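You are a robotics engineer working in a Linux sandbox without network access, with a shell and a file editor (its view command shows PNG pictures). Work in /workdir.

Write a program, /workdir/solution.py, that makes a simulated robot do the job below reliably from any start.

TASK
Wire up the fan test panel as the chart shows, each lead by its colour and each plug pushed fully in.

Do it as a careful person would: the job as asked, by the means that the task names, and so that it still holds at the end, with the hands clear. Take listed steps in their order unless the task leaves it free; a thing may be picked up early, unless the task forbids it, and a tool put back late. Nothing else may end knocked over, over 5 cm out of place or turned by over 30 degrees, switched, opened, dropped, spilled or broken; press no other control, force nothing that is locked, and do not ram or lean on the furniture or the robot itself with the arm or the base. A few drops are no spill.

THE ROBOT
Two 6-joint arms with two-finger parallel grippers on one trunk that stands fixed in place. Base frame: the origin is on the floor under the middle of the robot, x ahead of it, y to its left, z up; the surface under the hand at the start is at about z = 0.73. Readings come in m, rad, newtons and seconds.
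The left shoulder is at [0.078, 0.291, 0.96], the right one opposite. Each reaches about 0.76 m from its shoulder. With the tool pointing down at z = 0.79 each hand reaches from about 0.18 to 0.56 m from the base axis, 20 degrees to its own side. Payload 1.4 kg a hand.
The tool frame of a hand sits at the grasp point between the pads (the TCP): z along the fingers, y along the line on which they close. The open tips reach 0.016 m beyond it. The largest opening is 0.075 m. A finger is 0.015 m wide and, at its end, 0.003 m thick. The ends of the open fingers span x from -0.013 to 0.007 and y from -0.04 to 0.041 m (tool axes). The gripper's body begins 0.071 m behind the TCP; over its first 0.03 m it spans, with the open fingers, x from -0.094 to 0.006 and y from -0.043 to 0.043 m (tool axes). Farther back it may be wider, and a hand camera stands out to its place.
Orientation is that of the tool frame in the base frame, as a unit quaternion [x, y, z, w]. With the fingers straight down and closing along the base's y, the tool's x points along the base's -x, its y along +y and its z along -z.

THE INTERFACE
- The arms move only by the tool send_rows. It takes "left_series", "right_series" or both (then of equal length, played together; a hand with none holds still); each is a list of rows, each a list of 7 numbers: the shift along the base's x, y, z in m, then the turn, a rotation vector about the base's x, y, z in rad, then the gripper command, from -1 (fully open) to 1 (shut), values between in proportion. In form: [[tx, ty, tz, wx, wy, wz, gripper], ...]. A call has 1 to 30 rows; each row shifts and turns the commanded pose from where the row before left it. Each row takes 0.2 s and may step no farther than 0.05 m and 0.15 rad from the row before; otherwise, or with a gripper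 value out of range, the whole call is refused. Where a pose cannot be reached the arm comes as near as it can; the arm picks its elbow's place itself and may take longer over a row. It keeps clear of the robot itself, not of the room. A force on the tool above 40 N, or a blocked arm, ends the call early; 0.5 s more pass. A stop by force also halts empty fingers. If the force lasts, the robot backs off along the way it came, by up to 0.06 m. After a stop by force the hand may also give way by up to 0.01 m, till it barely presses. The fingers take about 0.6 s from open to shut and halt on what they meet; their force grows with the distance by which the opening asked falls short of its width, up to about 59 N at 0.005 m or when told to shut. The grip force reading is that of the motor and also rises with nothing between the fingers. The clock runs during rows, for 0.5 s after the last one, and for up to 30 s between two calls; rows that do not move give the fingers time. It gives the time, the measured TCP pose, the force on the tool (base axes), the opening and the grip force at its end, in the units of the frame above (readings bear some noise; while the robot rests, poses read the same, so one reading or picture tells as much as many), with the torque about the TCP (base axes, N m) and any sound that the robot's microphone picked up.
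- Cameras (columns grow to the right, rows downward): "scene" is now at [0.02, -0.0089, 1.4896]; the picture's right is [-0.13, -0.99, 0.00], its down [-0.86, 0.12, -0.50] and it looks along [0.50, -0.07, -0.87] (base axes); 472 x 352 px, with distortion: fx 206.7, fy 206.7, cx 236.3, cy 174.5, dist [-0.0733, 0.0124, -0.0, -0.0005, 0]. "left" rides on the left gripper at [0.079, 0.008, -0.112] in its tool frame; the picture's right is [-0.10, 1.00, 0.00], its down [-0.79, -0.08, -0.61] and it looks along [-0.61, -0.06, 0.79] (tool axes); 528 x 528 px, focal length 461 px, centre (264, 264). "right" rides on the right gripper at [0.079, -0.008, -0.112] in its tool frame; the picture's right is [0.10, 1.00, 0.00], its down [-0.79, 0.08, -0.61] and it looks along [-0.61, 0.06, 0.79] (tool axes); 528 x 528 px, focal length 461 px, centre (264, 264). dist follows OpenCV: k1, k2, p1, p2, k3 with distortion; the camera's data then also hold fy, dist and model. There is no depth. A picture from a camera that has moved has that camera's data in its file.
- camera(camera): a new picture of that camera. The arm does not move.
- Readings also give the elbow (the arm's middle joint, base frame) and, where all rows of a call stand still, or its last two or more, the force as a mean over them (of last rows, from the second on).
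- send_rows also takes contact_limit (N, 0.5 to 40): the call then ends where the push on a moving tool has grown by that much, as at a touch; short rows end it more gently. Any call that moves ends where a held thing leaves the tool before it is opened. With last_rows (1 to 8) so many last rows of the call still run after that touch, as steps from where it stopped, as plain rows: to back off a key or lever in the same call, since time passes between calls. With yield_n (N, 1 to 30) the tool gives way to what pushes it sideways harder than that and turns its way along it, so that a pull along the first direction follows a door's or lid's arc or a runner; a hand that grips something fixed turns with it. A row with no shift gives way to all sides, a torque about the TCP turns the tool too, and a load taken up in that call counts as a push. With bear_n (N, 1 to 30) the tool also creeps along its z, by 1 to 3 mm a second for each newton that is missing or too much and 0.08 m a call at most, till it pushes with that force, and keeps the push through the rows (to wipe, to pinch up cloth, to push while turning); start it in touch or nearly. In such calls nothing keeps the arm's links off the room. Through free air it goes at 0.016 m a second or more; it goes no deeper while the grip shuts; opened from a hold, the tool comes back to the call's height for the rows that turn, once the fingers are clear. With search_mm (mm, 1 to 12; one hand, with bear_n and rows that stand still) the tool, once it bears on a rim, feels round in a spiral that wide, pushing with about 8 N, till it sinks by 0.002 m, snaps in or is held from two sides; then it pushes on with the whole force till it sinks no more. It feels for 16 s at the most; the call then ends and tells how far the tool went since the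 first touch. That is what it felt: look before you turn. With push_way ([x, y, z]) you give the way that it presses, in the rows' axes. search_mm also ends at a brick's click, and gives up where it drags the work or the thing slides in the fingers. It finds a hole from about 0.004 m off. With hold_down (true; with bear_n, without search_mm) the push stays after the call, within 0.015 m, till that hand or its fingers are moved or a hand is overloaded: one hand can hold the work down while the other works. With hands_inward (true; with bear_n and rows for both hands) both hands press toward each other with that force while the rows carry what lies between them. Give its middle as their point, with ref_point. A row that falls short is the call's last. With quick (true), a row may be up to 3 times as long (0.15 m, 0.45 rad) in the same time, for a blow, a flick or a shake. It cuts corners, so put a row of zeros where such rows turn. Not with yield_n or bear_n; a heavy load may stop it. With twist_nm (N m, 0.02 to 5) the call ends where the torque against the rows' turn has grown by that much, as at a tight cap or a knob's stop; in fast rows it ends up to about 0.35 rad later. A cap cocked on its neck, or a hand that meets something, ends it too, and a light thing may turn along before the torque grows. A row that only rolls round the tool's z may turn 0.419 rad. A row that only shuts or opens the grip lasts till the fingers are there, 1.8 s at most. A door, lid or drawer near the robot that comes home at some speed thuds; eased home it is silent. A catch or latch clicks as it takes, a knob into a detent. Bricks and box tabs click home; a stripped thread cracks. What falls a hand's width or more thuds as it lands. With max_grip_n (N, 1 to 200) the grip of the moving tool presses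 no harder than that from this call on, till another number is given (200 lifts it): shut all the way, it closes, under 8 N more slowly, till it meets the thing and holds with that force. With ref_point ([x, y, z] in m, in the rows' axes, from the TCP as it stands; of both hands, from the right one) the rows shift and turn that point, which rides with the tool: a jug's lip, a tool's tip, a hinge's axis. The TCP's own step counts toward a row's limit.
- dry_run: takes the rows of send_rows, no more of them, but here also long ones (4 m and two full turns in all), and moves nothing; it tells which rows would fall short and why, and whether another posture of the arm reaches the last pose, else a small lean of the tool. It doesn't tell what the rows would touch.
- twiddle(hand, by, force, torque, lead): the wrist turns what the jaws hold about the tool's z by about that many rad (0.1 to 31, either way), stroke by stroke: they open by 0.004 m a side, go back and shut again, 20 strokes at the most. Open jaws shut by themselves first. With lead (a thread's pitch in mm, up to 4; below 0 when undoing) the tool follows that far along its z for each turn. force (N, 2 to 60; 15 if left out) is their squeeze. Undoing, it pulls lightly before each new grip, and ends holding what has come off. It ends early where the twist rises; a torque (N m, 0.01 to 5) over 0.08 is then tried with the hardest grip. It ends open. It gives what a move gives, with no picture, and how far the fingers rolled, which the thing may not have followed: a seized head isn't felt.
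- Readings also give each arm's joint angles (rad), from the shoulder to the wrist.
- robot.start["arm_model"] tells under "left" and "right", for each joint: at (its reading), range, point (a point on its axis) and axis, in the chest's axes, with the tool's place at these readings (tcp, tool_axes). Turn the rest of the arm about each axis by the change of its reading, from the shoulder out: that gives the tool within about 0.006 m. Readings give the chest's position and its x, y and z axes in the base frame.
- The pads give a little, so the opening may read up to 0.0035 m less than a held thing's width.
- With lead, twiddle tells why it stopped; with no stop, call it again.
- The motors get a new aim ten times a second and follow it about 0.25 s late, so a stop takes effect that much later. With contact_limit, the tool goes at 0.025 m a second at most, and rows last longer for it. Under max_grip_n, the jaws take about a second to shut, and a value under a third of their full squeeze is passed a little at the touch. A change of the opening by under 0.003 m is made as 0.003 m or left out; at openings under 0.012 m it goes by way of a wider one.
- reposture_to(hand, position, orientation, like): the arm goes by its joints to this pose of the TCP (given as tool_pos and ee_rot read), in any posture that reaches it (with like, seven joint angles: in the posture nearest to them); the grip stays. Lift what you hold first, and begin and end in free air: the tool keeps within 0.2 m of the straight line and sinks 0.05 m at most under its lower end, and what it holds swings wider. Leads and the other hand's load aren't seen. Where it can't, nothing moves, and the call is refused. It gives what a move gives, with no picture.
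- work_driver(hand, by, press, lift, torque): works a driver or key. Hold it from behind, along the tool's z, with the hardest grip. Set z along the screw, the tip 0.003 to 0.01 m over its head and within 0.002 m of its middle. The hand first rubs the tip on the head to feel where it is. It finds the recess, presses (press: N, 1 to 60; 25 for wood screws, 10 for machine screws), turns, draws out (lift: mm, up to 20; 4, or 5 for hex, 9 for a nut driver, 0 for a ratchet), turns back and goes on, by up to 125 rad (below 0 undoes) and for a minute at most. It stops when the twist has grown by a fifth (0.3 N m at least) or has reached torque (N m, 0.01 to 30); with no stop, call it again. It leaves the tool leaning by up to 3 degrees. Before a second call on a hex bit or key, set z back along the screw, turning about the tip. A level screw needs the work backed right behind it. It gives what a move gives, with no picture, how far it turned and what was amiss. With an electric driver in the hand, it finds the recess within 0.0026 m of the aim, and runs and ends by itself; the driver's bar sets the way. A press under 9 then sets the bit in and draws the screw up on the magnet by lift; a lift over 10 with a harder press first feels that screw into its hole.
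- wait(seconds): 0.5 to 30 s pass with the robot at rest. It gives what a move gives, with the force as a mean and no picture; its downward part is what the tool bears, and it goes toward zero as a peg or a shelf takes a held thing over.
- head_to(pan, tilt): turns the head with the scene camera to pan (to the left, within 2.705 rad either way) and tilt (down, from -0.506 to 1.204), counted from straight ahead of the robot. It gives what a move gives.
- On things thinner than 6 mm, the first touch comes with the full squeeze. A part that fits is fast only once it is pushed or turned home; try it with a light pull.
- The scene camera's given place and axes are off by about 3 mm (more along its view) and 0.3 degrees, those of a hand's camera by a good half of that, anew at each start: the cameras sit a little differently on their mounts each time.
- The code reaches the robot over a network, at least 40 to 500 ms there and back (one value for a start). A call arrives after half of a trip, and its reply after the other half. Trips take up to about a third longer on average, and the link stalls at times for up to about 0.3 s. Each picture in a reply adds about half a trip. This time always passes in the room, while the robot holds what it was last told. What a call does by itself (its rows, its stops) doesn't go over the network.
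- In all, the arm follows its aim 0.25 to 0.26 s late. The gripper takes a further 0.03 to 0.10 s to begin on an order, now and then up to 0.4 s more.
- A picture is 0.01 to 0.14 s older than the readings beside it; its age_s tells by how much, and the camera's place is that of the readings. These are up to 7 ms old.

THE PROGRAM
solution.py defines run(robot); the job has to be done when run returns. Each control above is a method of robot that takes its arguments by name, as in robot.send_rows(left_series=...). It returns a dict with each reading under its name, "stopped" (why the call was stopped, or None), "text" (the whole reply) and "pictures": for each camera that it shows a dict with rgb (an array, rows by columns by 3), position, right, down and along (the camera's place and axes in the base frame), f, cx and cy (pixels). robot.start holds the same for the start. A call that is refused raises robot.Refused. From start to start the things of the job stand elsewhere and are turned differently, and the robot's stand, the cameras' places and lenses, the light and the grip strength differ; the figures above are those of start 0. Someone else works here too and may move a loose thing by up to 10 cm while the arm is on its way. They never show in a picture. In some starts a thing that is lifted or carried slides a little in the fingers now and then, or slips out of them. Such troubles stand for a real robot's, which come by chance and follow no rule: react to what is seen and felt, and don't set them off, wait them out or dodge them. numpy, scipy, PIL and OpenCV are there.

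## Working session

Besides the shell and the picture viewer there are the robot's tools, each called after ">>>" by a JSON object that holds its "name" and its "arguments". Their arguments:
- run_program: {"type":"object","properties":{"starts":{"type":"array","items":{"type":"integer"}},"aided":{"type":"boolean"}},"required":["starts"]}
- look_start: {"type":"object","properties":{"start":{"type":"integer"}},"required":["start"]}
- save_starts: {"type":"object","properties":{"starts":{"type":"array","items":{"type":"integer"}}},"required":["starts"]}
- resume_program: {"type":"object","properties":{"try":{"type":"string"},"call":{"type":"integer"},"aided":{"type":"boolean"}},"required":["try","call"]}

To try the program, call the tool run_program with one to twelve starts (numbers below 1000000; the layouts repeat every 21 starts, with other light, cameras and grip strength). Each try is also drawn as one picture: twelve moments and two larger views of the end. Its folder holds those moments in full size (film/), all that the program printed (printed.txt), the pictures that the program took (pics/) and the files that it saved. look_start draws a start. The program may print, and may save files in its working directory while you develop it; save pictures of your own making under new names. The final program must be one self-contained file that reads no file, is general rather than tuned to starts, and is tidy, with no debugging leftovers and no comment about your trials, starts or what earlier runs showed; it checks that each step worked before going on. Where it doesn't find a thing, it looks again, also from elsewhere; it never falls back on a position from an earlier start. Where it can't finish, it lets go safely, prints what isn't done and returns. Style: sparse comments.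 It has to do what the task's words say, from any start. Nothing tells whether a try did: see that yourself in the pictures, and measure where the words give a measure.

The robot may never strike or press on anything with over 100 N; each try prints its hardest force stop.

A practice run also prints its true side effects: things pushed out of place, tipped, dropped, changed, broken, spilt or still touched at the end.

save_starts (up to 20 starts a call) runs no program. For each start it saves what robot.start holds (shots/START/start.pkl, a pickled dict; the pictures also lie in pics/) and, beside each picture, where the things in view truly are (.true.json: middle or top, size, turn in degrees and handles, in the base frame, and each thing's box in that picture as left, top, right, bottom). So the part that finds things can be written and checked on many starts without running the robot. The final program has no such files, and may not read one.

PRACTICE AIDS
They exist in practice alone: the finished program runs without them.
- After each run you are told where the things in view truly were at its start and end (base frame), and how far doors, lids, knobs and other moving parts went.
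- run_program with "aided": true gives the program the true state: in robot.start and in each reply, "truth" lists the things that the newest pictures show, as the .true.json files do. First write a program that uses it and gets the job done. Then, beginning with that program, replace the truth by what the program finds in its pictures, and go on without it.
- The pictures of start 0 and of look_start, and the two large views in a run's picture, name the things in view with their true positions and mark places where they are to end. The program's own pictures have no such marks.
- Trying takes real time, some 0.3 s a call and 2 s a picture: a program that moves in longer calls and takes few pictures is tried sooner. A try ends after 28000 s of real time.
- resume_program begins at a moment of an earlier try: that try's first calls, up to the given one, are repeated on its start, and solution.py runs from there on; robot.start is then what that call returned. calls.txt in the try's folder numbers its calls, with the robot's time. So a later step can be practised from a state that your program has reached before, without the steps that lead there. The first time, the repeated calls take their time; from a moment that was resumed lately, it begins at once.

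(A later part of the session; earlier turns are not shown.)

```bash
cd /workdir && ls && wc -l src/*.py solution.py && cat src/e_task.py
```

```text
back.pkl
build.py
det.pkl
ends.py
g1.py
g10.py
g11.py
g12.py
g13.py
g14.py
g15.py
g16.py
g17.py
g18.py
g19.py
g2.py
g20.py
g21.py
g22.py
g23.py
g24.py
g25.py
g26.py
g27.py
g28.py
g29.py
g3.py
g30.py
g31.py
g32.py
g33.py
g34.py
g35.py
g36.py
g37.py
g4.py
g5.py
g6.py
g7.py
g8.py
g9.py
harness.py
kin.py
lags.pkl
look.py
mont.py
o32.txt
obs.pkl
pan.py
pics
plugobs.pkl
r1.py
r2.py
r3.py
replay.py
reshow.py
runs
shots
solution.py
src
src_v1
start0
t1.py
truthlib.py
v
x1.py
x2.py
x3.py
x4.py
   309 src/a_base.py
   261 src/b_panel.py
   304 src/c_plugs.py
   225 src/d_arm.py
   570 src/e_task.py
  1709 solution.py
  3378 total
PITCH = np.radians(34)
OPENING = 0.026
CARRY_Z = 0.085
CORD_REACH = 0.3
TOUCH = 2.5
# A plug jams when its tail rides high, and the wrist gives that way under the push.
NOSE_UP = unit(X + 0.03 * Z)


class Hold:
    """A way for an arm to hold a lead: by the barrel, or by the cord at a length behind the shoulder."""

    def __init__(self, arm, pitch=PITCH, length=None, flip=0.0):
        self.arm, self.pitch, self.length, self.flip = arm, pitch, length, flip
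        self.opening = 0.016 if length else OPENING

    def pose(self, plug, up=0.0, back=0.0):
        R = attitude(plug.yaw + self.flip, self.pitch)
        if self.length:
            p = plug.shoulder - heading(plug.yaw) * (self.length + back) - R @ (FINGER[4] + FINGER[5]) / 2
            return np.r_[p[:2], 0.0165 + up], R
        p = plug.shoulder - heading(plug.yaw) * (0.032 - 0.02 * (PITCH - self.pitch) + back)
        return np.r_[p[:2], 0.017 + 0.004 * (PITCH - self.pitch) + up], R

    @property
    def hanging(self):
        """How high the hand has to rise for the plug to come clear of the other leads."""
        return self.length + PIN if self.length else CARRY_Z - 0.017

    def laying(self, plug):
        """Poses that lay the held plug down there; a hanging one touches first and is drawn back."""
        if self.length:
            return [self.pose(plug, self.hanging * t + 0.003, -0.01 - 0.6 * self.length * t) for t in (1, 0.5, 0)] + [self.pose(plug, 0.003)]
        return [self.pose(plug, up) for up in (self.hanging, 0.03, 0.001)]

    def fits(self, plug, boxes):
        return (clearance(self.pose(plug), self.opening, boxes) > 0.004
                and self.arm.reaches(self.pose(plug), self.pose(plug, self.hanging)))


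def plug_pose(held, tip):
    """The tool's pose in which the held plug points at the panel with its pin ending there."""
    R = attitude(0, PITCH)
    R = turn(np.cross(R @ held.way, NOSE_UP)) @ R
    return tip - R @ held.tip, R


def plug_box(k):
    return socket(k) + np.array([[-BARREL - RELIEF, -0.008, -0.008], [0, 0.008, 0.008]])


def hindrance(sockets, plugs):
    """How much a lead wired to these sockets would lie in the way of another's loose plugs."""
    middle, half = SOCKET_Y[sockets].mean(), abs(np.diff(SOCKET_Y[sockets])[0]) / 2
    angles = np.linspace(0, np.pi, 40)
    loop = np.c_[-0.03 - np.sqrt(max(0.19 ** 2 - half ** 2, 0.001)) * np.sin(angles), middle + half * np.cos(angles)]
    apart = [np.linalg.norm(loop - plug.middle[:2], axis=1).min() for plug in plugs]
    return sum(np.exp(-(own / 0.03) ** 2) + 0.3 * (abs(plug.middle[1] - middle) < half) for own, plug in zip(apart, plugs))


class Bench:
    """What the robot knows of the panel and the leads, and how it looks for more."""

    def __init__(self, robot):
        self.robot = robot
        chest = np.array(robot.start['chest position'])
        chains = {side: Chain(robot.start['arm_model'][side], chest) for side in ('left', 'right')}
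        self.calibration = Calibration(chains)
        self.arms = [Arm(robot, side, chain, self.calibration) for side, chain in chains.items()]
        self.lettering = Lettering()
        self.chart = None
        self.taken, self.done = set(), set()
        self.places, self.tried = {}, []

    @property
    def boxes(self):
        return PANEL + [WALL] + [plug_box(k) for k in self.taken]

    def sockets(self, colour):
        return [k for k, own in enumerate(self.chart) if own == colour]

    def together(self, rows, settle=0):
        count = max(map(len, rows)) + settle
        reply = self.robot.send_rows(**{arm.side + '_series': own + arm.still(count - len(own))
                                        for arm, own in zip(self.arms, rows)})
        for arm in self.arms:
            arm.take_in(reply)

    def rest_joints(self, arm):
        return arm.chain.inverse(np.array([0.27, 0.47 * arm.sign, 1.02]), attitude(0, 0.25), arm.chain.at)

    def park(self, arm):
        if not arm.parked:
            goal = self.calibration.pose(arm.side, self.rest_joints(arm), np.zeros(2))
            arm.move(*arm.route(goal, self.boxes))
            arm.parked = True

    def use(self, arm):
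        for other in self.arms:
            if other is not arm:
                self.park(other)

    def nearest_arms(self, place):
        side = self.calibration.to_base(place, np.eye(3))[0][1]
        return sorted(self.arms, key=lambda arm: -arm.sign * side)

    def head_view(self):
        view = View(self.robot.camera(camera='scene')['pictures']['scene'])
        view.p, view.R = self.calibration.to_panel(view.p, view.R)
        return view

    def find_panel(self):
        self.together([arm.rows_to(self.rest_joints(arm)) for arm in self.arms])
        for pan, tilt in ((0.0, 0.9), (0.2, 0.8), (-0.2, 0.8), (0.0, 0.7), (0.35, 0.9), (0.1, 1.0)):
            self.robot.head_to(pan=pan, tilt=tilt)
            view = View(self.robot.camera(camera='scene')['pictures']['scene'])
            score, origin, yaw = locate_panel(view)
            note('panel', score, origin * 1000, yaw)
            self.calibration.x[:4] = *origin, yaw
            view.p, view.R = self.calibration.to_panel(view.p, view.R)
            self.chart = read_chart(view) if score > 0.1 else None
            if self.chart:
                return self.note_places(view)
        raise Setback('the panel or its chart was not found')

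    def note_places(self, view):
        """Rough places of the loose plugs from a head picture; the table's rim and the robot's shadows count for less."""
        for arm in self.arms:
            hand = view.project(hand_points(*arm.pose, arm.width)).astype(np.int32)
            cv2.fillConvexPoly(view.free, cv2.convexHull(hand), 0)
        for colour in {self.chart[k] for k in range(len(NAMES)) if k not in self.taken}:
            plugs = find_plugs(view, colour, self.boxes, (-0.1, 0.03), (0.2, 0.54))
            for plug in plugs:
                plug.score *= ramp(abs(plug.middle[1]), 0.7, 0.4) * ramp(plug.middle[0], -0.4, -0.18)
            self.places[colour] = sorted(plugs, key=lambda plug: -plug.score)[:4]
            note(colour, *[np.r_[plug.middle[:2] * 1000, np.degrees(plug.yaw), plug.score] for plug in self.places[colour]])
        show(view, *[plug for plugs in self.places.values() for plug in plugs[:2]], tag='scene')

    def calibrate(self):
        """Both hands look at the panel from a few sides."""
        shots = {arm: [] for arm in self.arms}
        middle = -self.calibration.x[1]
        for x, y, z, pitch, grip in ((-0.15, 0.25, 0.15, 30, GAP), (-0.15, 0.14, 0.17, 15, 0), (-0.11, 0.2, 0.09, 30, 0)):
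            self.together([arm.rows((np.array([x, y * arm.sign + middle / 2, z]), attitude(0, np.radians(pitch))), grip=grip)
                           for arm in self.arms], settle=2)
            for arm, own in shots.items():
                own.append(arm.shoot())
                if len(own) == 2:
                    arm.mount = locate_fingers([shot[:2] for shot in own], arm.mount)
                for shot in [] if len(own) < 2 else own if len(own) == 2 else own[-1:]:
                    self.look(arm, shot)

    def look(self, arm, shot=None):
        view = arm.look(self.lettering, shot)
        if view.registered and len(view.empty) >= 3 and not self.taken and not arm.held:
            self.lettering.learn(view)
        show(view)
        return view

    def overview_pose(self, arm, place):
        out = self.calibration.to_base(place, np.eye(3))[0] - arm.chain.points[0]
        for share, pitch, back in itertools.product((0, 0.5, 1), (0, 10, 20), (0.06, 0.02, 0.1, -0.02)):
            yaw = share * np.arctan2(out[1], out[0])
            p = place - heading(yaw) * (back + 0.003 * pitch)
            pose = np.array([min(p[0], -0.1), min(p[1], 0.55), 0.165]), attitude(yaw, np.radians(pitch))
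            if arm.reaches(pose) and clearance(pose, GAP, self.boxes) > 0.015:
                return pose
        return None

    def overview(self, arms, place):
        """A view from above by the first of these arms that gets there."""
        for arm in arms:
            pose = self.overview_pose(arm, place)
            if pose:
                self.use(arm)
                arm.move(*arm.route(pose, self.boxes), grip=GAP, settle=1)
                return self.look(arm)
        return None

    def tries_at(self, plug):
        return sum(old.colour == plug.colour and norm(old.middle - plug.middle) < 0.015 for old in self.tried)

    def search_places(self, colour):
        """Where to look for a lead's plugs: where they last were, where the head sees them, then everywhere."""
        for fresh in (False, True):
            if fresh:
                for arm in self.arms:
                    self.park(arm)
                self.note_places(self.head_view())
            hints = list(self.places[colour])
            while hints:
                near = [plug for plug in hints if norm(plug.middle - hints[0].middle) < 0.12][:2]
                hints = [plug for plug in hints if plug not in near]
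                yield np.mean([plug.middle for plug in near], 0), near
        for y, x in itertools.product(np.arange(0.5, -0.51, -0.125), (-0.06, -0.22)):
            yield np.array([x, y, AXIS_Z]), []

    def socket_gaps(self, view, sockets):
        """For each of these sockets in full view, how far its plug stands off the face; infinite if it is empty."""
        gaps = {}
        for k in sockets if view.registered else []:
            if k in view.empty:
                gaps[k] = np.inf
            elif (view.at(view.project(socket(k) - np.outer([0, 0.02, 0.04], X)), view.free) > 0.99).all():
                fit = fit_plug(view, Plug(self.chart[k], socket(k) - 0.002 * X, X), [0.004, 0.0004, 0.0004, 0.02, 0.02], False)
                if fit and fit.score > 0.7:
                    gaps[k] = -fit.shoulder[0]
        note('gaps', {NAMES[k]: round(gap * 1000, 1) for k, gap in gaps.items()})
        return gaps


class Wiring(Bench):
    # Planning

    def order(self):
        """The leads in the order in which their cords come to lie least on loose plugs."""
        cost = {(a, b): hindrance(self.sockets(a), self.places[b][:2]) for a, b in itertools.permutations(COLOURS, 2)}
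        return min(itertools.permutations(COLOURS), key=lambda order: sum(cost[pair] for pair in itertools.combinations(order, 2)))

    def can_insert(self, arm, k):
        return arm.reaches(*((socket(k) + [x, 0, 0.01], attitude(0, PITCH)) for x in (-0.028, -0.072)), margin=0.12)

    def inserting_hold(self, plug, k):
        """A hold by which one arm can take the plug straight to the socket, if there is one."""
        for arm in sorted(self.nearest_arms((plug.middle + socket(k)) / 2), key=lambda arm: arm.parked):
            if self.can_insert(arm, k) and Hold(arm).fits(plug, self.boxes):
                return Hold(arm)
        return None

    def pairing(self, plugs, sockets):
        """Which plug goes first, and where. The ends stay uncrossed if the cord allows it."""
        plugs, sockets = sorted(plugs, key=lambda plug: -plug.middle[1]), sorted(sockets)
        if len(plugs) == 2 and len(sockets) == 2:
            first = int(plugs[0].middle[1] + plugs[1].middle[1] > SOCKET_Y[sockets].sum())
            if norm(plugs[1 - first].shoulder - socket(sockets[first])) < CORD_REACH:
                return plugs[first], sockets[first]
        return min(itertools.product(plugs, sockets), key=lambda pair: norm(pair[0].shoulder - socket(pair[1])))

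    def spot(self, colour, sockets):
        """A view with loose plugs of that colour in it, and those plugs."""
        for place, hints in self.search_places(colour):
            arms = self.nearest_arms(place)
            if hints:
                plug, k = self.pairing([Plug(colour, hint.shoulder, X) for hint in hints], sockets)
                hold = self.inserting_hold(plug, k)
                arms.sort(key=lambda arm: not hold or arm is not hold.arm)
            view = self.overview(arms, place + Y * 0.03 * ((len(self.tried) + 1) % 3 - 1) * bool(hints and self.tries_at(hints[0])))
            plugs = lying_plugs(view, colour, self.boxes, place, 0.17) if view else []
            note('found', *[np.r_[plug.middle * 1000, np.degrees(plug.yaw), plug.score] for plug in plugs])
            show(view, *plugs, tag='lying ' + colour) if view else None  # dev
            plugs = [plug for plug in plugs if self.tries_at(plug) < 4 and plug.score > 0.7 * plugs[0].score][:len(sockets)]
            if plugs:
                self.places[colour] = plugs + [old for old in self.places[colour] if norm(old.middle - place) > 0.12]
                return view, plugs
        self.tried = []
        raise Setback(f'no loose {colour} plug was found')

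    def free_spot(self, plug, k, hold):
        """A clear place on the table where the hold can lay the plug, and from which it can be taken to socket k."""
        yaw = np.sign(plug.yaw) * 1.3 if hold.flip else 0.0
        mates = [socket(m) for m in self.sockets(plug.colour) if m in self.taken or m == k]
        spots = [Plug(plug.colour, p, heading(yaw)) for p in mesh(np.arange(-0.17, -0.05, 0.02), np.arange(-0.42, 0.43, 0.02), AXIS_Z).reshape(-1, 3)
                 if all(norm(p - mate) < CORD_REACH + 0.04 for mate in mates)]
        spots = [spot for spot in spots if hold.arm.reaches(*hold.laying(spot)[::len(hold.laying(spot)) - 1]) and hold.fits(spot, self.boxes)]
        handy = [spot for spot in spots if all(self.inserting_hold(Plug(plug.colour, spot.shoulder + [dx, dy, 0], heading(yaw)), k)
                                               for dx, dy, yaw in ((0.01, 0.02, -0.2), (-0.01, -0.02, 0.2)))]
        if not spots:
            raise Setback('no place to put the plug down')
        target = (plug.shoulder + socket(k) - 0.1 * X) / 2
        nearest = min(handy or spots, key=lambda spot: norm(spot.shoulder - target))
        spots = [spot for spot in handy or spots if abs(spot.shoulder[1] - nearest.shoulder[1]) < 0.14]
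        view = self.overview([hold.arm], np.mean([spot.middle for spot in spots], 0))
        if view is None:
            return nearest
        lead = np.where(view.free > 0, clutter(view), 0.2)

        def cost(spot):
            patch = view.project(spot.points(mesh(np.arange(-0.05, 0.02, 0.002), np.arange(-0.028, 0.029, 0.002), -0.003)))
            return view.at(patch, lead, 0.2).mean() + 0.1 * norm(spot.shoulder - nearest.shoulder)

        best = min(spots, key=cost)
        show(view, best, tag='spot')
        return best

    def cord_hold(self, view, plug):
        """A hold on the plug's cord where that lies free, and the plug as if the cord were straight from there."""
        for again in (False, True):
            if again:
                place = trace_cord(view, plug)[-1]
                view = self.overview(self.nearest_arms(place), place) or view
            for (length, straight), flip in ((stretch, flip) for flip in (0.0, np.pi) for stretch in free_stretches(view, plug)):
                for arm, pitch in itertools.product(self.nearest_arms(plug.middle), (0.23, 0.0)):
                    hold = Hold(arm, pitch, length, flip)
                    if hold.fits(straight, self.boxes):
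                        show(view, plug, straight, tag='cord')
                        return hold, straight
        return None

    # Handling

    def pick(self, hold, plug):
        arm = hold.arm
        self.use(arm)
        way = arm.route(hold.pose(plug, 0.065), self.boxes)
        for _ in range(3):
            arm.move(*way, hold.pose(plug, 0.025), grip=OPENING, settle=1)
            view = self.look(arm)
            fit = fit_plug(view, plug, [0.003 if view.registered else 0.005, 0.004, 0.0007, 0.1, 0.02])
            show(view, fit, tag='hover')
            if fit is None or fit.score < (0.45 if plug.colour in HUES else 0.2) or not filled(view, fit):
                raise Setback('the plug is not where it was seen')
            note('hover', fit.score, (fit.shoulder - plug.shoulder) * 1000, np.degrees(wrap(fit.yaw - plug.yaw)))
            settled = norm(fit.shoulder - plug.shoulder) < 0.007 and abs(wrap(fit.yaw - plug.yaw)) < 0.12
            plug, way = fit, []
            if settled:
                break
        arm.reach(hold.pose(plug, 0.012), hold.pose(plug), step=0.012)
        own = plug.into(*arm.pose)
        arm.set_grip(0)
        arm.held = arm.grasped = Plug(plug.colour, own.shoulder * [1, 0, 1], unit(own.way * [1, 0, 1]))
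        if not 0.0105 < arm.width < 0.0133:
            raise Setback(f'the grip reads {arm.width * 1000:.1f} mm')
        back = next((back for back in (0.025, 0.012) if arm.reaches(hold.pose(plug, 0, back), hold.pose(plug, hold.hanging, back))), 0)
        arm.move(hold.pose(plug, 0.008, back), hold.pose(plug, hold.hanging, back), step=0.025)
        self.check_held(arm)

    def pinch(self, hold, plug):
        """Takes the cord and draws its plug out from under whatever lies on it."""
        arm = hold.arm
        self.use(arm)
        arm.move(*arm.route(hold.pose(plug, 0.065), self.boxes), hold.pose(plug, 0.03), grip=hold.opening, settle=1)
        view = self.look(arm)
        across = np.arange(-0.008, 0.0081, 0.0005)
        patch = plug.points(mesh(np.linspace(-0.006, 0.006, 5) - hold.length, across, 0))
        profile = gaussian_filter1d(view.at(view.project(patch), colours(view).of[plug.colour] * view.free).mean(0)[:, 0], 3)
        show(view, plug, tag='hover cord')
        note('cord', profile.max(), across[profile.argmax()] * 1000)
        if profile.max() < 0.4:
            raise Setback('the cord is not where it was seen')
        plug = Plug(plug.colour, plug.points(Y * across[np.argmax(profile - 20 * abs(across))]), plug.way)
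        arm.reach(hold.pose(plug, 0.012), hold.pose(plug), step=0.012)
        arm.set_grip(0)
        note('pinched', arm.width * 1000)
        if not 0.001 < arm.width < 0.006:
            raise Setback(f'the grip on the cord reads {arm.width * 1000:.1f} mm')
        back = next((back for back in (0.06, 0.04, 0.02) if arm.reaches(hold.pose(plug, 0.01, back), hold.pose(plug, hold.hanging, back))), 0)
        arm.move(hold.pose(plug, 0.012, back), hold.pose(plug, hold.hanging, back), step=0.02)
        show(self.look(arm), tag='drawn')  # dev
        if arm.width < 0.001:
            raise Setback('the cord has left the fingers')

    def check_held(self, arm):
        """Looks at the plug in the hand, since it may have slid."""
        view = self.look(arm)
        if arm.width < 0.009:
            raise Setback('the plug has left the fingers')
        guess = arm.grasped.out_of(*view.tool)
        fit = fit_plug(view, guess, [0.0012, 0.0005, 0.0012, 0.01, 0.02], False)
        wide = fit_plug(view, guess, [0.003, 0.0005, 0.004, 0.01, 0.12], False)
        note('fits', fit and fit.score, wide and wide.score, wide and (wide.tip - guess.tip) * 1000)
        if wide and wide.score > max(0.5, fit.score + 0.25 if fit else 0):
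            fit, arm.grasped = wide, wide.into(*view.tool)
            note('SLID', (wide.tip - guess.tip) * 1000)
        show(view, fit, tag='held')
        if fit and fit.score > 0.35:
            arm.held = fit.into(*view.tool)
        note('held', arm.held.shoulder * 1000, arm.held.way, 'tip', arm.tip * 1000)
        return view

    def carry(self, arm, goal):
        """Poses that take what the hand holds over the wired leads to above the goal, clear of the sockets."""
        p, R = arm.pose
        start, above = ((np.array([min(p[0], -0.1), p[1], max(p[2], CARRY_Z)]), R) for p, R in ((p, R), goal))
        start = start if arm.reaches(start, margin=0.0) else (p, R)
        return [start] + arm.route(above if arm.reaches(above, margin=0.0) else goal, self.boxes, start)

    def put_down(self, hold, spot):
        poses = hold.laying(spot)
        hold.arm.move(*self.carry(hold.arm, poses[0]), *poses, step=0.03)
        self.let_go(hold.arm)
        self.places[spot.colour].insert(0, spot)

    def let_go(self, arm):
        """Opens the fingers and draws them off by the first way that is within reach."""
        p, R = arm.pose
        arm.held, arm.push = None, np.zeros(6)
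        arm.send(arm.rows_to(arm.q, grip=OPENING - 0.002) + arm.still(2))
        inward = 0.03 * np.sign(self.calibration.to_panel(arm.chain.points[0], R)[0][1] - p[1])
        for back, aside in ((1, 0), (0, 0), (1, inward)):
            poses = (p + R @ [0.008, 0, -0.02] * [back, back, 1], R), (np.r_[p[:2] + [-0.02 * back, aside], max(p[2], 0.05) + 0.045], R)
            if arm.reaches(*poses, margin=0.0):
                return arm.move(*poses, step=0.025)

    def approach(self, arm, k):
        """Ends with the pin just before the socket, the shoulder's backlash taken up the way the push will load it."""
        goal = plug_pose(arm.held, socket(k) + [-0.006, 0, -0.003])
        out = self.calibration.to_base(*goal)[0] - arm.chain.points[0]
        side = np.sign(out[1])
        return [(goal[0] + [-0.03, 0.005 * side, 0.01], goal[1]), (goal[0] + [-0.008, 0.004 * side, 0], goal[1]), goal]

    def slide_held(self, arm, view, distance):
        """Moves the estimate of the held plug along the line of sight, where the picture tells least."""
        ray = arm.tip - view.p
        shift = (ray / ray[0] * distance) @ arm.pose[1]
        arm.held, arm.grasped = (Plug(plug.colour, plug.shoulder + shift, plug.way) for plug in (arm.held, arm.grasped))

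    def enter(self, arm, k):
        """Gets the pin into the socket's mouth. Tells whether it has snapped home already."""
        poses = self.approach(arm, k)
        arm.move(*self.carry(arm, poses[0]), *poses, step=0.03)
        for offset in ([0, 0], [0, 0], [0, 1.8], [0, -1.8], [1.8, 0], [-1.8, 0]):
            goal = socket(k) + np.r_[0, offset] / 1000
            self.check_held(arm)
            if abs((attitude(0, PITCH) @ arm.held.way)[2]) > 0.25:
                raise Setback('the plug has turned in the fingers')
            arm.steer(goal, 0.0007, 3)
            arm.press([TOUCH])
            view = self.check_held(arm)
            if arm.tip[0] < -0.0015:
                arm.press([2 * TOUCH, 2 * TOUCH, TOUCH])
                self.slide_held(arm, view, max(0.0, -arm.tip[0]))
            arm.steer(goal, 0.0008, 3)
            touched = arm.tip[0]
            _, heard = arm.press([7, 12, 13, 7, TOUCH])
            note('test', 'touched', touched * 1000, 'tip', (arm.tip - socket(k)) * 1000, heard)
            if 'snap' in heard or arm.tip[0] > min(touched + 0.0035, 0.0065):
                return 'snap' in heard
            self.slide_held(arm, view, float(np.clip(0.0005 - touched, -0.002, 0.002)))
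            arm.move(*self.approach(arm, k)[1:])
        raise Setback('the pin did not find the socket')

    def seat(self, arm, k, forces=(21, 24, 27, 30, 34, 34, 38)):
        """Pushes harder and harder till the plug snaps home, each time with less load across it."""
        relief = np.array([0, 0, -0.001])
        for force in forces:
            base = arm.lead(*plug_pose(arm.held, socket(k) + relief + X * min(arm.tip[0], PIN)), arm.q)[0]
            _, heard = arm.press([*np.arange(8, force, 6), force, force, force, *np.arange(force - 8, 0, -8), 1], base)
            off = arm.tip - socket(k)
            note('seat', force, 'tip', off * 1000, heard)
            if 'snap' in heard:
                return True
            if off[0] < 0.003 or norm(off[1:]) > 0.009:
                break
            relief = np.clip(relief - 0.7 * off * [0, 1, 1], -0.006, 0.006)
        return False

    def insert(self, arm, k):
        snapped = self.enter(arm, k) or self.seat(arm, k)
        note('RESULT', NAMES[k], snapped)
        if not snapped and arm.tip[0] < 0.007:
            raise Setback('the plug did not go in')
        self.taken.add(k)
        if snapped:
            self.done.add(k)
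        self.let_go(arm)

    def push_home(self, k, gap):
        """Takes a plug that sticks in its socket and pushes it again."""
        arm = next(arm for arm in self.nearest_arms(socket(k)) if self.can_insert(arm, k))
        plug = Plug(self.chart[k], socket(k) - X * gap, X)
        p, R = Hold(arm).pose(plug, SOCKET_Z - AXIS_Z)
        self.use(arm)
        arm.move(*arm.route((p + [-0.02, 0, 0.045], R), self.boxes), grip=OPENING - 0.002, settle=1)
        self.look(arm)
        arm.reach((p + R @ [0.008, 0, -0.02], R), (p, R), step=0.015)
        own = plug.into(*arm.pose)
        arm.set_grip(0)
        arm.held = arm.grasped = Plug(plug.colour, own.shoulder * [1, 0, 1], own.way)
        if arm.width > 0.009 and self.seat(arm, k, (24, 30, 34)):
            self.done.add(k)
        self.let_go(arm)

    def advance(self, colour, sockets):
        """One step with a lead: a plug goes into its socket, or to a place from which it can."""
        view, plugs = self.spot(colour, sockets)
        plug, k = self.pairing(plugs, sockets)
        if self.laid and self.laid[1] in sockets:
            plug, k = next(((plug, self.laid[1]) for plug in plugs if norm(plug.middle - self.laid[0].middle) < 0.05), (plug, k))
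        by_cord = is_covered(view, plug) != (self.tries_at(plug) >= 2)
        note('PLAN', colour, NAMES[k], plug.shoulder * 1000, np.degrees(plug.yaw), 'by cord' * by_cord, 'try', self.tries_at(plug))
        self.tried.append(plug)
        direct, self.laid = self.inserting_hold(plug, k), None
        holds = [Hold(arm, pitch) for pitch in (PITCH, 0.25, 0.0) for arm in self.nearest_arms(plug.middle)]
        hold = direct or next((hold for hold in holds if hold.fits(plug, self.boxes)), None)
        hold, held = (self.cord_hold(view, plug) if by_cord or not hold else None) or (hold, plug)
        if not hold:
            raise Setback('no hand gets at the plug')
        spot = None if hold is direct else self.free_spot(plug, k, hold)
        (self.pinch if hold.length else self.pick)(hold, held)
        self.places[colour].remove(plug)
        if spot:
            note('MOVE', colour, 'by cord' if hold.length else 'by barrel', spot.shoulder * 1000)
            self.put_down(hold, spot)
            self.laid = spot, k
        else:
            self.insert(hold.arm, k)

    def recover(self):
        """Lays down whatever a hand holds and lifts the hand."""
        for arm in self.arms:
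            p, R = arm.pose
            if arm.grip == 0 and arm.width > 0.001 and p[2] > 0.03:
                for x in (min(p[0], -0.12), -0.1, p[0]):
                    poses = (np.r_[x, p[1:]], R), (np.r_[x, p[1], 0.021], R)
                    if arm.reaches(*poses, margin=0.0):
                        arm.send(arm.rows(*poses, step=0.03))
                        break
            if arm.held:
                self.places[arm.held.colour].insert(0, arm.held.out_of(*arm.pose))
            if arm.pose[0][2] < 0.08:
                self.let_go(arm)
            arm.held = None

    def attempt(self, step, *arguments):
        try:
            return step(*arguments)
        except Setback as setback:
            note('SETBACK', setback)
        try:
            self.recover()
        except Setback as setback:
            note('SETBACK in recovery', setback)

    def inspect(self):
        """Looks at every plug in the panel; one that has come out is wired anew, one that stands off is pushed again."""
        gaps = {}
        for k in sorted(self.taken):
            for aside in (0.02, -0.02, 0.05):
                if k not in gaps:
                    place = socket(k) - 0.04 * X - aside * Y
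                    view = self.attempt(self.overview, self.nearest_arms(place), place)
                    gaps = {**(self.socket_gaps(view, self.taken) if view else {}), **gaps}
                    show(view, tag='inspect') if view else None  # dev
        for k in sorted(self.taken):
            if gaps.get(k) == np.inf:
                self.taken.discard(k)
                self.done.discard(k)
            elif gaps.get(k, 0) > 0.0015 or k not in self.done:
                self.done.discard(k)
                note('PUSH AGAIN', NAMES[k], gaps.get(k))
                self.attempt(self.push_home, k, max(gaps.get(k, 0.003), 0))

    def work(self):
        self.find_panel()
        self.calibrate()
        self.laid = None
        order = self.order()
        note('ORDER', order)
        for _ in range(3):
            for colour in order:
                for _ in range(10):
                    sockets = [k for k in self.sockets(colour) if k not in self.taken]
                    if sockets:
                        self.attempt(self.advance, colour, sockets)
            self.inspect()
            if len(self.done) == len(NAMES):
                break
        for arm in self.arms:
            self.attempt(self.park, arm)
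        show(self.head_view(), tag='end')  # dev


def run(robot):
    job = Wiring(robot)
    try:
        job.work()
    except Setback as setback:
        print('Stopped:', setback)
    missing = [name for k, name in enumerate(NAMES) if k not in job.done]
    print('Not done: ' + ', '.join(missing) if missing else 'All leads are wired.')
```

```bash
cd /workdir && cat src/d_arm.py && cat build.py
```

```text
class Setback(Exception):
    """A step did not work; the hand lets go safely and the plug is tried anew."""


def hand_points(p, R, width):
    """Points on the fingers, the gripper's body and its camera."""
    edge = np.linspace(FINGER, np.roll(FINGER, 1, 0), 4, endpoint=False).reshape(-1, 3) + Y * width / 2
    body = mesh((-0.094, -0.044, 0.006), (-0.043, 0, 0.043), (-0.071, -0.11)).reshape(-1, 3)
    camera = mesh((0.06, 0.1), (-0.03, 0.03), (-0.135, -0.1)).reshape(-1, 3)
    return p + np.r_[edge, edge * [1, -1, 1], body, camera] @ R.T


def clearance(pose, width, boxes):
    points, boxes = hand_points(*pose, width)[:, None], np.array(boxes)
    outside = np.maximum(boxes[:, 0] - points, points - boxes[:, 1])
    return float((np.linalg.norm(np.maximum(outside, 0), axis=2) + np.minimum(outside.max(2), 0)).min())


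def between(a, b, count):
    spin = rotvec(b[1] @ a[1].T)
    return [(a[0] + t * (b[0] - a[0]), turn(t * spin) @ a[1]) for t in np.linspace(0, 1, count + 1)[1:]]


class Arm:
    """One arm, steered by where its tool truly is in the panel's frame.

    aim is what the joints are told, q what they read, push the part of the aim that makes force.
    """

    def __init__(self, robot, side, chain, calibration):
        self.robot, self.side, self.chain, self.calibration = robot, side, chain, calibration
        self.sign = 1 if side == 'left' else -1
        self.mount = np.array(MOUNT[side][0]), turn(MOUNT[side][1])
        self.play, self.swing = 0.0, chain.at[0]
        self.read(robot.start)
        self.aim, self.push, self.grip = self.q, np.zeros(6), GAP
        self.held = self.grasped = None
        self.parked = False

    def read(self, reply):
        q = np.array(reply[self.side + '_joint angles'])[JOINTS]
        tcp, _, jac, _ = self.chain.forward(q)
        error = np.array(reply[self.side + '_tool_pos']) - tcp
        self.q = q + jac[:3].T @ np.linalg.solve(jac[:3] @ jac[:3].T + 0.02 * np.eye(3), error)
        self.width = reply[self.side + '_gripper_width']
        self.force = np.array(reply[self.side + '_force'])
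        self.play, self.swing = self.play_at(self.q), self.q[0]

    def play_at(self, q):
        return float(np.clip(self.play - (q[0] - self.swing) / PLAY, -1, 1))

    @property
    def lag(self):
        return self.aim - self.push - self.q

    @property
    def slack(self):
        return np.array([self.play, np.clip(self.lag[1] / STICTION[1], -1, 1)])

    @property
    def pose(self):
        return self.calibration.pose(self.side, self.q, self.slack)

    def solve(self, p, R, margin=0.05):
        """Joint readings for a true pose; None if it is out of reach."""
        out = self.calibration.to_base(p, R)[0] - self.chain.points[0]
        seed = np.array([-np.arctan2(out[1], out[0]), 0.6, 1.3, 0.3, 1.57, 0.0])
        q = self.calibration.joints(self.side, p, R, seed, np.zeros(2))
        if q is None or (q < self.chain.range[:, 0] + margin).any() or (q > self.chain.range[:, 1] - margin).any():
            return None
        tcp, tool = self.chain.forward(q)[:2]
        camera = tcp + tool @ CAMERA_BACK
        over_stand = camera[2] > 0.93 and norm((camera - self.chain.points[0])[:2]) > 0.125 + margin / 10
        return q if q[2] > 0.2 + 2 * margin and (over_stand or camera[0] > STAND_X + margin / 10) else None

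    def lead(self, p, R, before):
        """Readings and the aim that bring the tool to rest at a pose, leading each joint by its stiction."""
        q = self.solve(p, R, margin=0.0)
        if q is not None:
            way = np.tanh((q - before) / 0.004)
            q = self.calibration.joints(self.side, p, R, q, np.array([self.play_at(q), way[1]]))
        if q is None:
            raise Setback('a pose is out of reach')
        return q, q + STICTION * way

    def rows_to(self, aim, grip=None, step=0.045):
        (p0, R0), (p1, R1) = self.chain.forward(self.aim)[:2], self.chain.forward(aim)[:2]
        shift, spin = p1 - p0, rotvec(R1 @ R0.T)
        count = int(np.ceil(max(1, norm(shift) / step, norm(spin) / 0.14)))
        self.aim, self.grip, self.parked = aim, self.grip if grip is None else grip, False
        return [[*(shift / count).tolist(), *(spin / count).tolist(), 1 - 2 * self.grip / GAP] for _ in range(count)]

    def still(self, count):
        return [[0.0] * 6 + [1 - 2 * self.grip / GAP] for _ in range(count)]

    def rows(self, *poses, grip=None, step=0.045):
        aims, q = [], self.q
        for pose in poses:
            self.play, self.swing = self.play_at(q), q[0]
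            q, aim = self.lead(*pose, q)
            aims.append(aim)
        self.push = np.zeros(6)
        return [row for aim in aims for row in self.rows_to(aim, grip, step)]

    def resync(self):
        """After a stop or a shortfall the aim is unknown, so it is set to where the arm is."""
        self.aim, self.push = self.q, np.zeros(6)
        p, R = self.chain.forward(self.q)[:2]
        try:
            self.read(self.robot.reposture_to(hand=self.side, position=p.tolist(), like=np.insert(self.q, 2, 0).tolist(),
                                              orientation=Rotation.from_matrix(R).as_quat().tolist()))
        except self.robot.Refused:
            pass

    def take_in(self, reply):
        """Gives what went wrong in a call, if anything."""
        self.read(reply)
        trouble = reply['stopped'] or ('the arm fell short' if 'out of reach' in reply['text'] else None)
        if trouble:
            note('TROUBLE', trouble, [line for line in reply['text'].split('\n') if 'out of reach' in line])
            self.resync()
        return trouble

    def send(self, rows):
        """Gives what went wrong, if anything, and what was heard."""
        heard = ''
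        for k in range(0, len(rows), 30):
            reply = self.robot.send_rows(**{self.side + '_series': rows[k:k + 30]})
            heard += str(reply.get('heard', ''))
            trouble = self.take_in(reply)
            if trouble:
                break
        note('     ', self.side, 'at', self.pose[0] * 1000, 'lag', self.lag * 1000, 'F', self.force, 'w', self.width * 1000, heard)
        return trouble, heard

    def move(self, *poses, grip=None, step=0.045, settle=0):
        trouble, _ = self.send(self.rows(*poses, grip=grip, step=step) + self.still(settle))
        if trouble:
            raise Setback(trouble)

    def reach(self, *poses, step=0.045):
        """Like move, but makes up for what the soft joints leave over at the last pose."""
        self.move(*poses, step=step)
        for _ in range(2):
            note('reached', (self.pose[0] - poses[-1][0]) * 1000)
            if norm(self.pose[0] - poses[-1][0]) > 0.003:
                self.move(poses[-1])

    def reaches(self, *poses, margin=0.08):
        return all(self.solve(*pose, margin=margin) is not None for pose in poses)

    def set_grip(self, grip):
        self.grip = grip
        self.send(self.still(1))

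    def route(self, goal, boxes, start=None):
        """Poses that lead to the goal and keep the hand off the boxes."""
        start, width = start or self.pose, max(self.width, self.grip)
        least = min(0.012, clearance(start, width, boxes), clearance(goal, width, boxes)) - 0.002
        shoulder = self.calibration.to_panel(self.chain.points[0], np.eye(3))[0]
        for inward, (back, up) in itertools.product((0, 0.05), ((0, 0), (0.03, 0.02), (0.05, 0.05), (0, 0.08), (0.05, 0.12))):
            poses = [(p + [-back, inward * np.sign(shoulder[1] - p[1]), up], R) for p, R in (start, goal) if up] + [goal]
            path = [pose for a, b in zip([start] + poses, poses) for pose in between(a, b, 2 + int(norm(a[0] - b[0]) / 0.02))]
            if all(clearance(pose, width, boxes) > least for pose in path) and self.reaches(*poses, *path[2::3], margin=0.0):
                return poses
        raise Setback('no free way for the hand')

    @property
    def tip(self):
        """Where the held plug's pin ends."""
        p, R = self.pose
        return p + R @ self.held.tip

    def tip_jacobian(self):
        _, R, jac, _ = self.chain.forward(self.q)
        return turn(-Z * self.calibration.x[3]) @ (jac[:3] + np.cross(jac[3:].T, R @ self.held.tip).T)

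    def press(self, forces, base=None):
        """Pushes the held plug toward the panel by loading the soft joints, one row for each force."""
        base = self.aim - self.push if base is None else base
        per_newton, rows = self.tip_jacobian()[0] / STIFFNESS, []
        for force in forces:
            self.push = per_newton * force
            rows += self.rows_to(base + self.push)
        return self.send(rows)

    def steer(self, goal, tolerance, tries):
        """Nudges the shoulder and the wrist till the pin will meet the face at the goal."""
        for attempt in range(tries + 1):
            jac, tip = self.tip_jacobian(), self.tip
            slope = np.zeros(2) if self.push.any() else jac[1:, 3] / jac[0, 3]
            error = (goal - tip)[1:] + slope * tip[0]
            note('steer', (tip - goal) * 1000, 'error', error * 1000)
            if abs(error).max() < tolerance or attempt == tries:
                return norm(error)
            joints, aim = [1, 4], self.aim.copy()
            changes = np.linalg.solve(jac[1:, joints] - np.outer(slope, jac[0, joints]), error)
            for j, change, own in zip(joints, changes, error[::-1]):
                if abs(own) > 0.7 * tolerance:
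                    way = np.sign(change)
                    aim[j] = self.q[j] + self.push[j] + change + way * max(0.9 * STICTION[j], way * self.lag[j])
            if self.send(self.rows_to(aim))[0]:
                raise Setback('stopped in front of the socket')

    def shoot(self):
        picture = self.robot.camera(camera=self.side)['pictures'][self.side]
        read = View(picture)
        R = Rotation.from_matrix(read.R @ turn(MOUNT[self.side][1]).T).as_matrix()
        q = self.chain.inverse(read.p - R @ MOUNT[self.side][0], R, self.q)
        self.q = self.q if q is None else q
        return picture, self.width, self.q, self.slack

    def look(self, lettering, shot=None):
        """A view from the hand; the panel in it corrects the calibration."""
        picture, width, q, slack = shot or self.shoot()
        prior = self.calibration.expect(self.side, q, slack)
        p, R = self.calibration.pose(self.side, q, slack)
        view = View(picture, p + R @ self.mount[0], R @ self.mount[1])
        view.tool = p, R
        view.mask_fingers(width)
        result = register(view, prior, lettering)
        if result:
            self.calibration.update(*result)
        note(self.side, 'look', result and np.r_[result[0][:3] * 1000, np.degrees(result[0][3:])], 'at', view.tool[0] * 1000)
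        return view
import sys,glob,re
def source(extra=()):
    return '\n\n'.join(open(f).read().strip('\n')+'\n' for f in sorted(glob.glob('/workdir/src/*.py'))+list(extra))
if __name__=='__main__':
    if sys.argv[1:]==['final']:
        s=''.join(l for l in source().splitlines(True) if not re.match(r'\s*(note|show)\(',l) and not l.rstrip().endswith('# dev'))
    else:
        s=source(sys.argv[1:])+open('/workdir/harness.py').read()
    compile(s,'solution.py','exec'); open('/workdir/solution.py','w').write(s); print(len(s.splitlines()),'lines')
```

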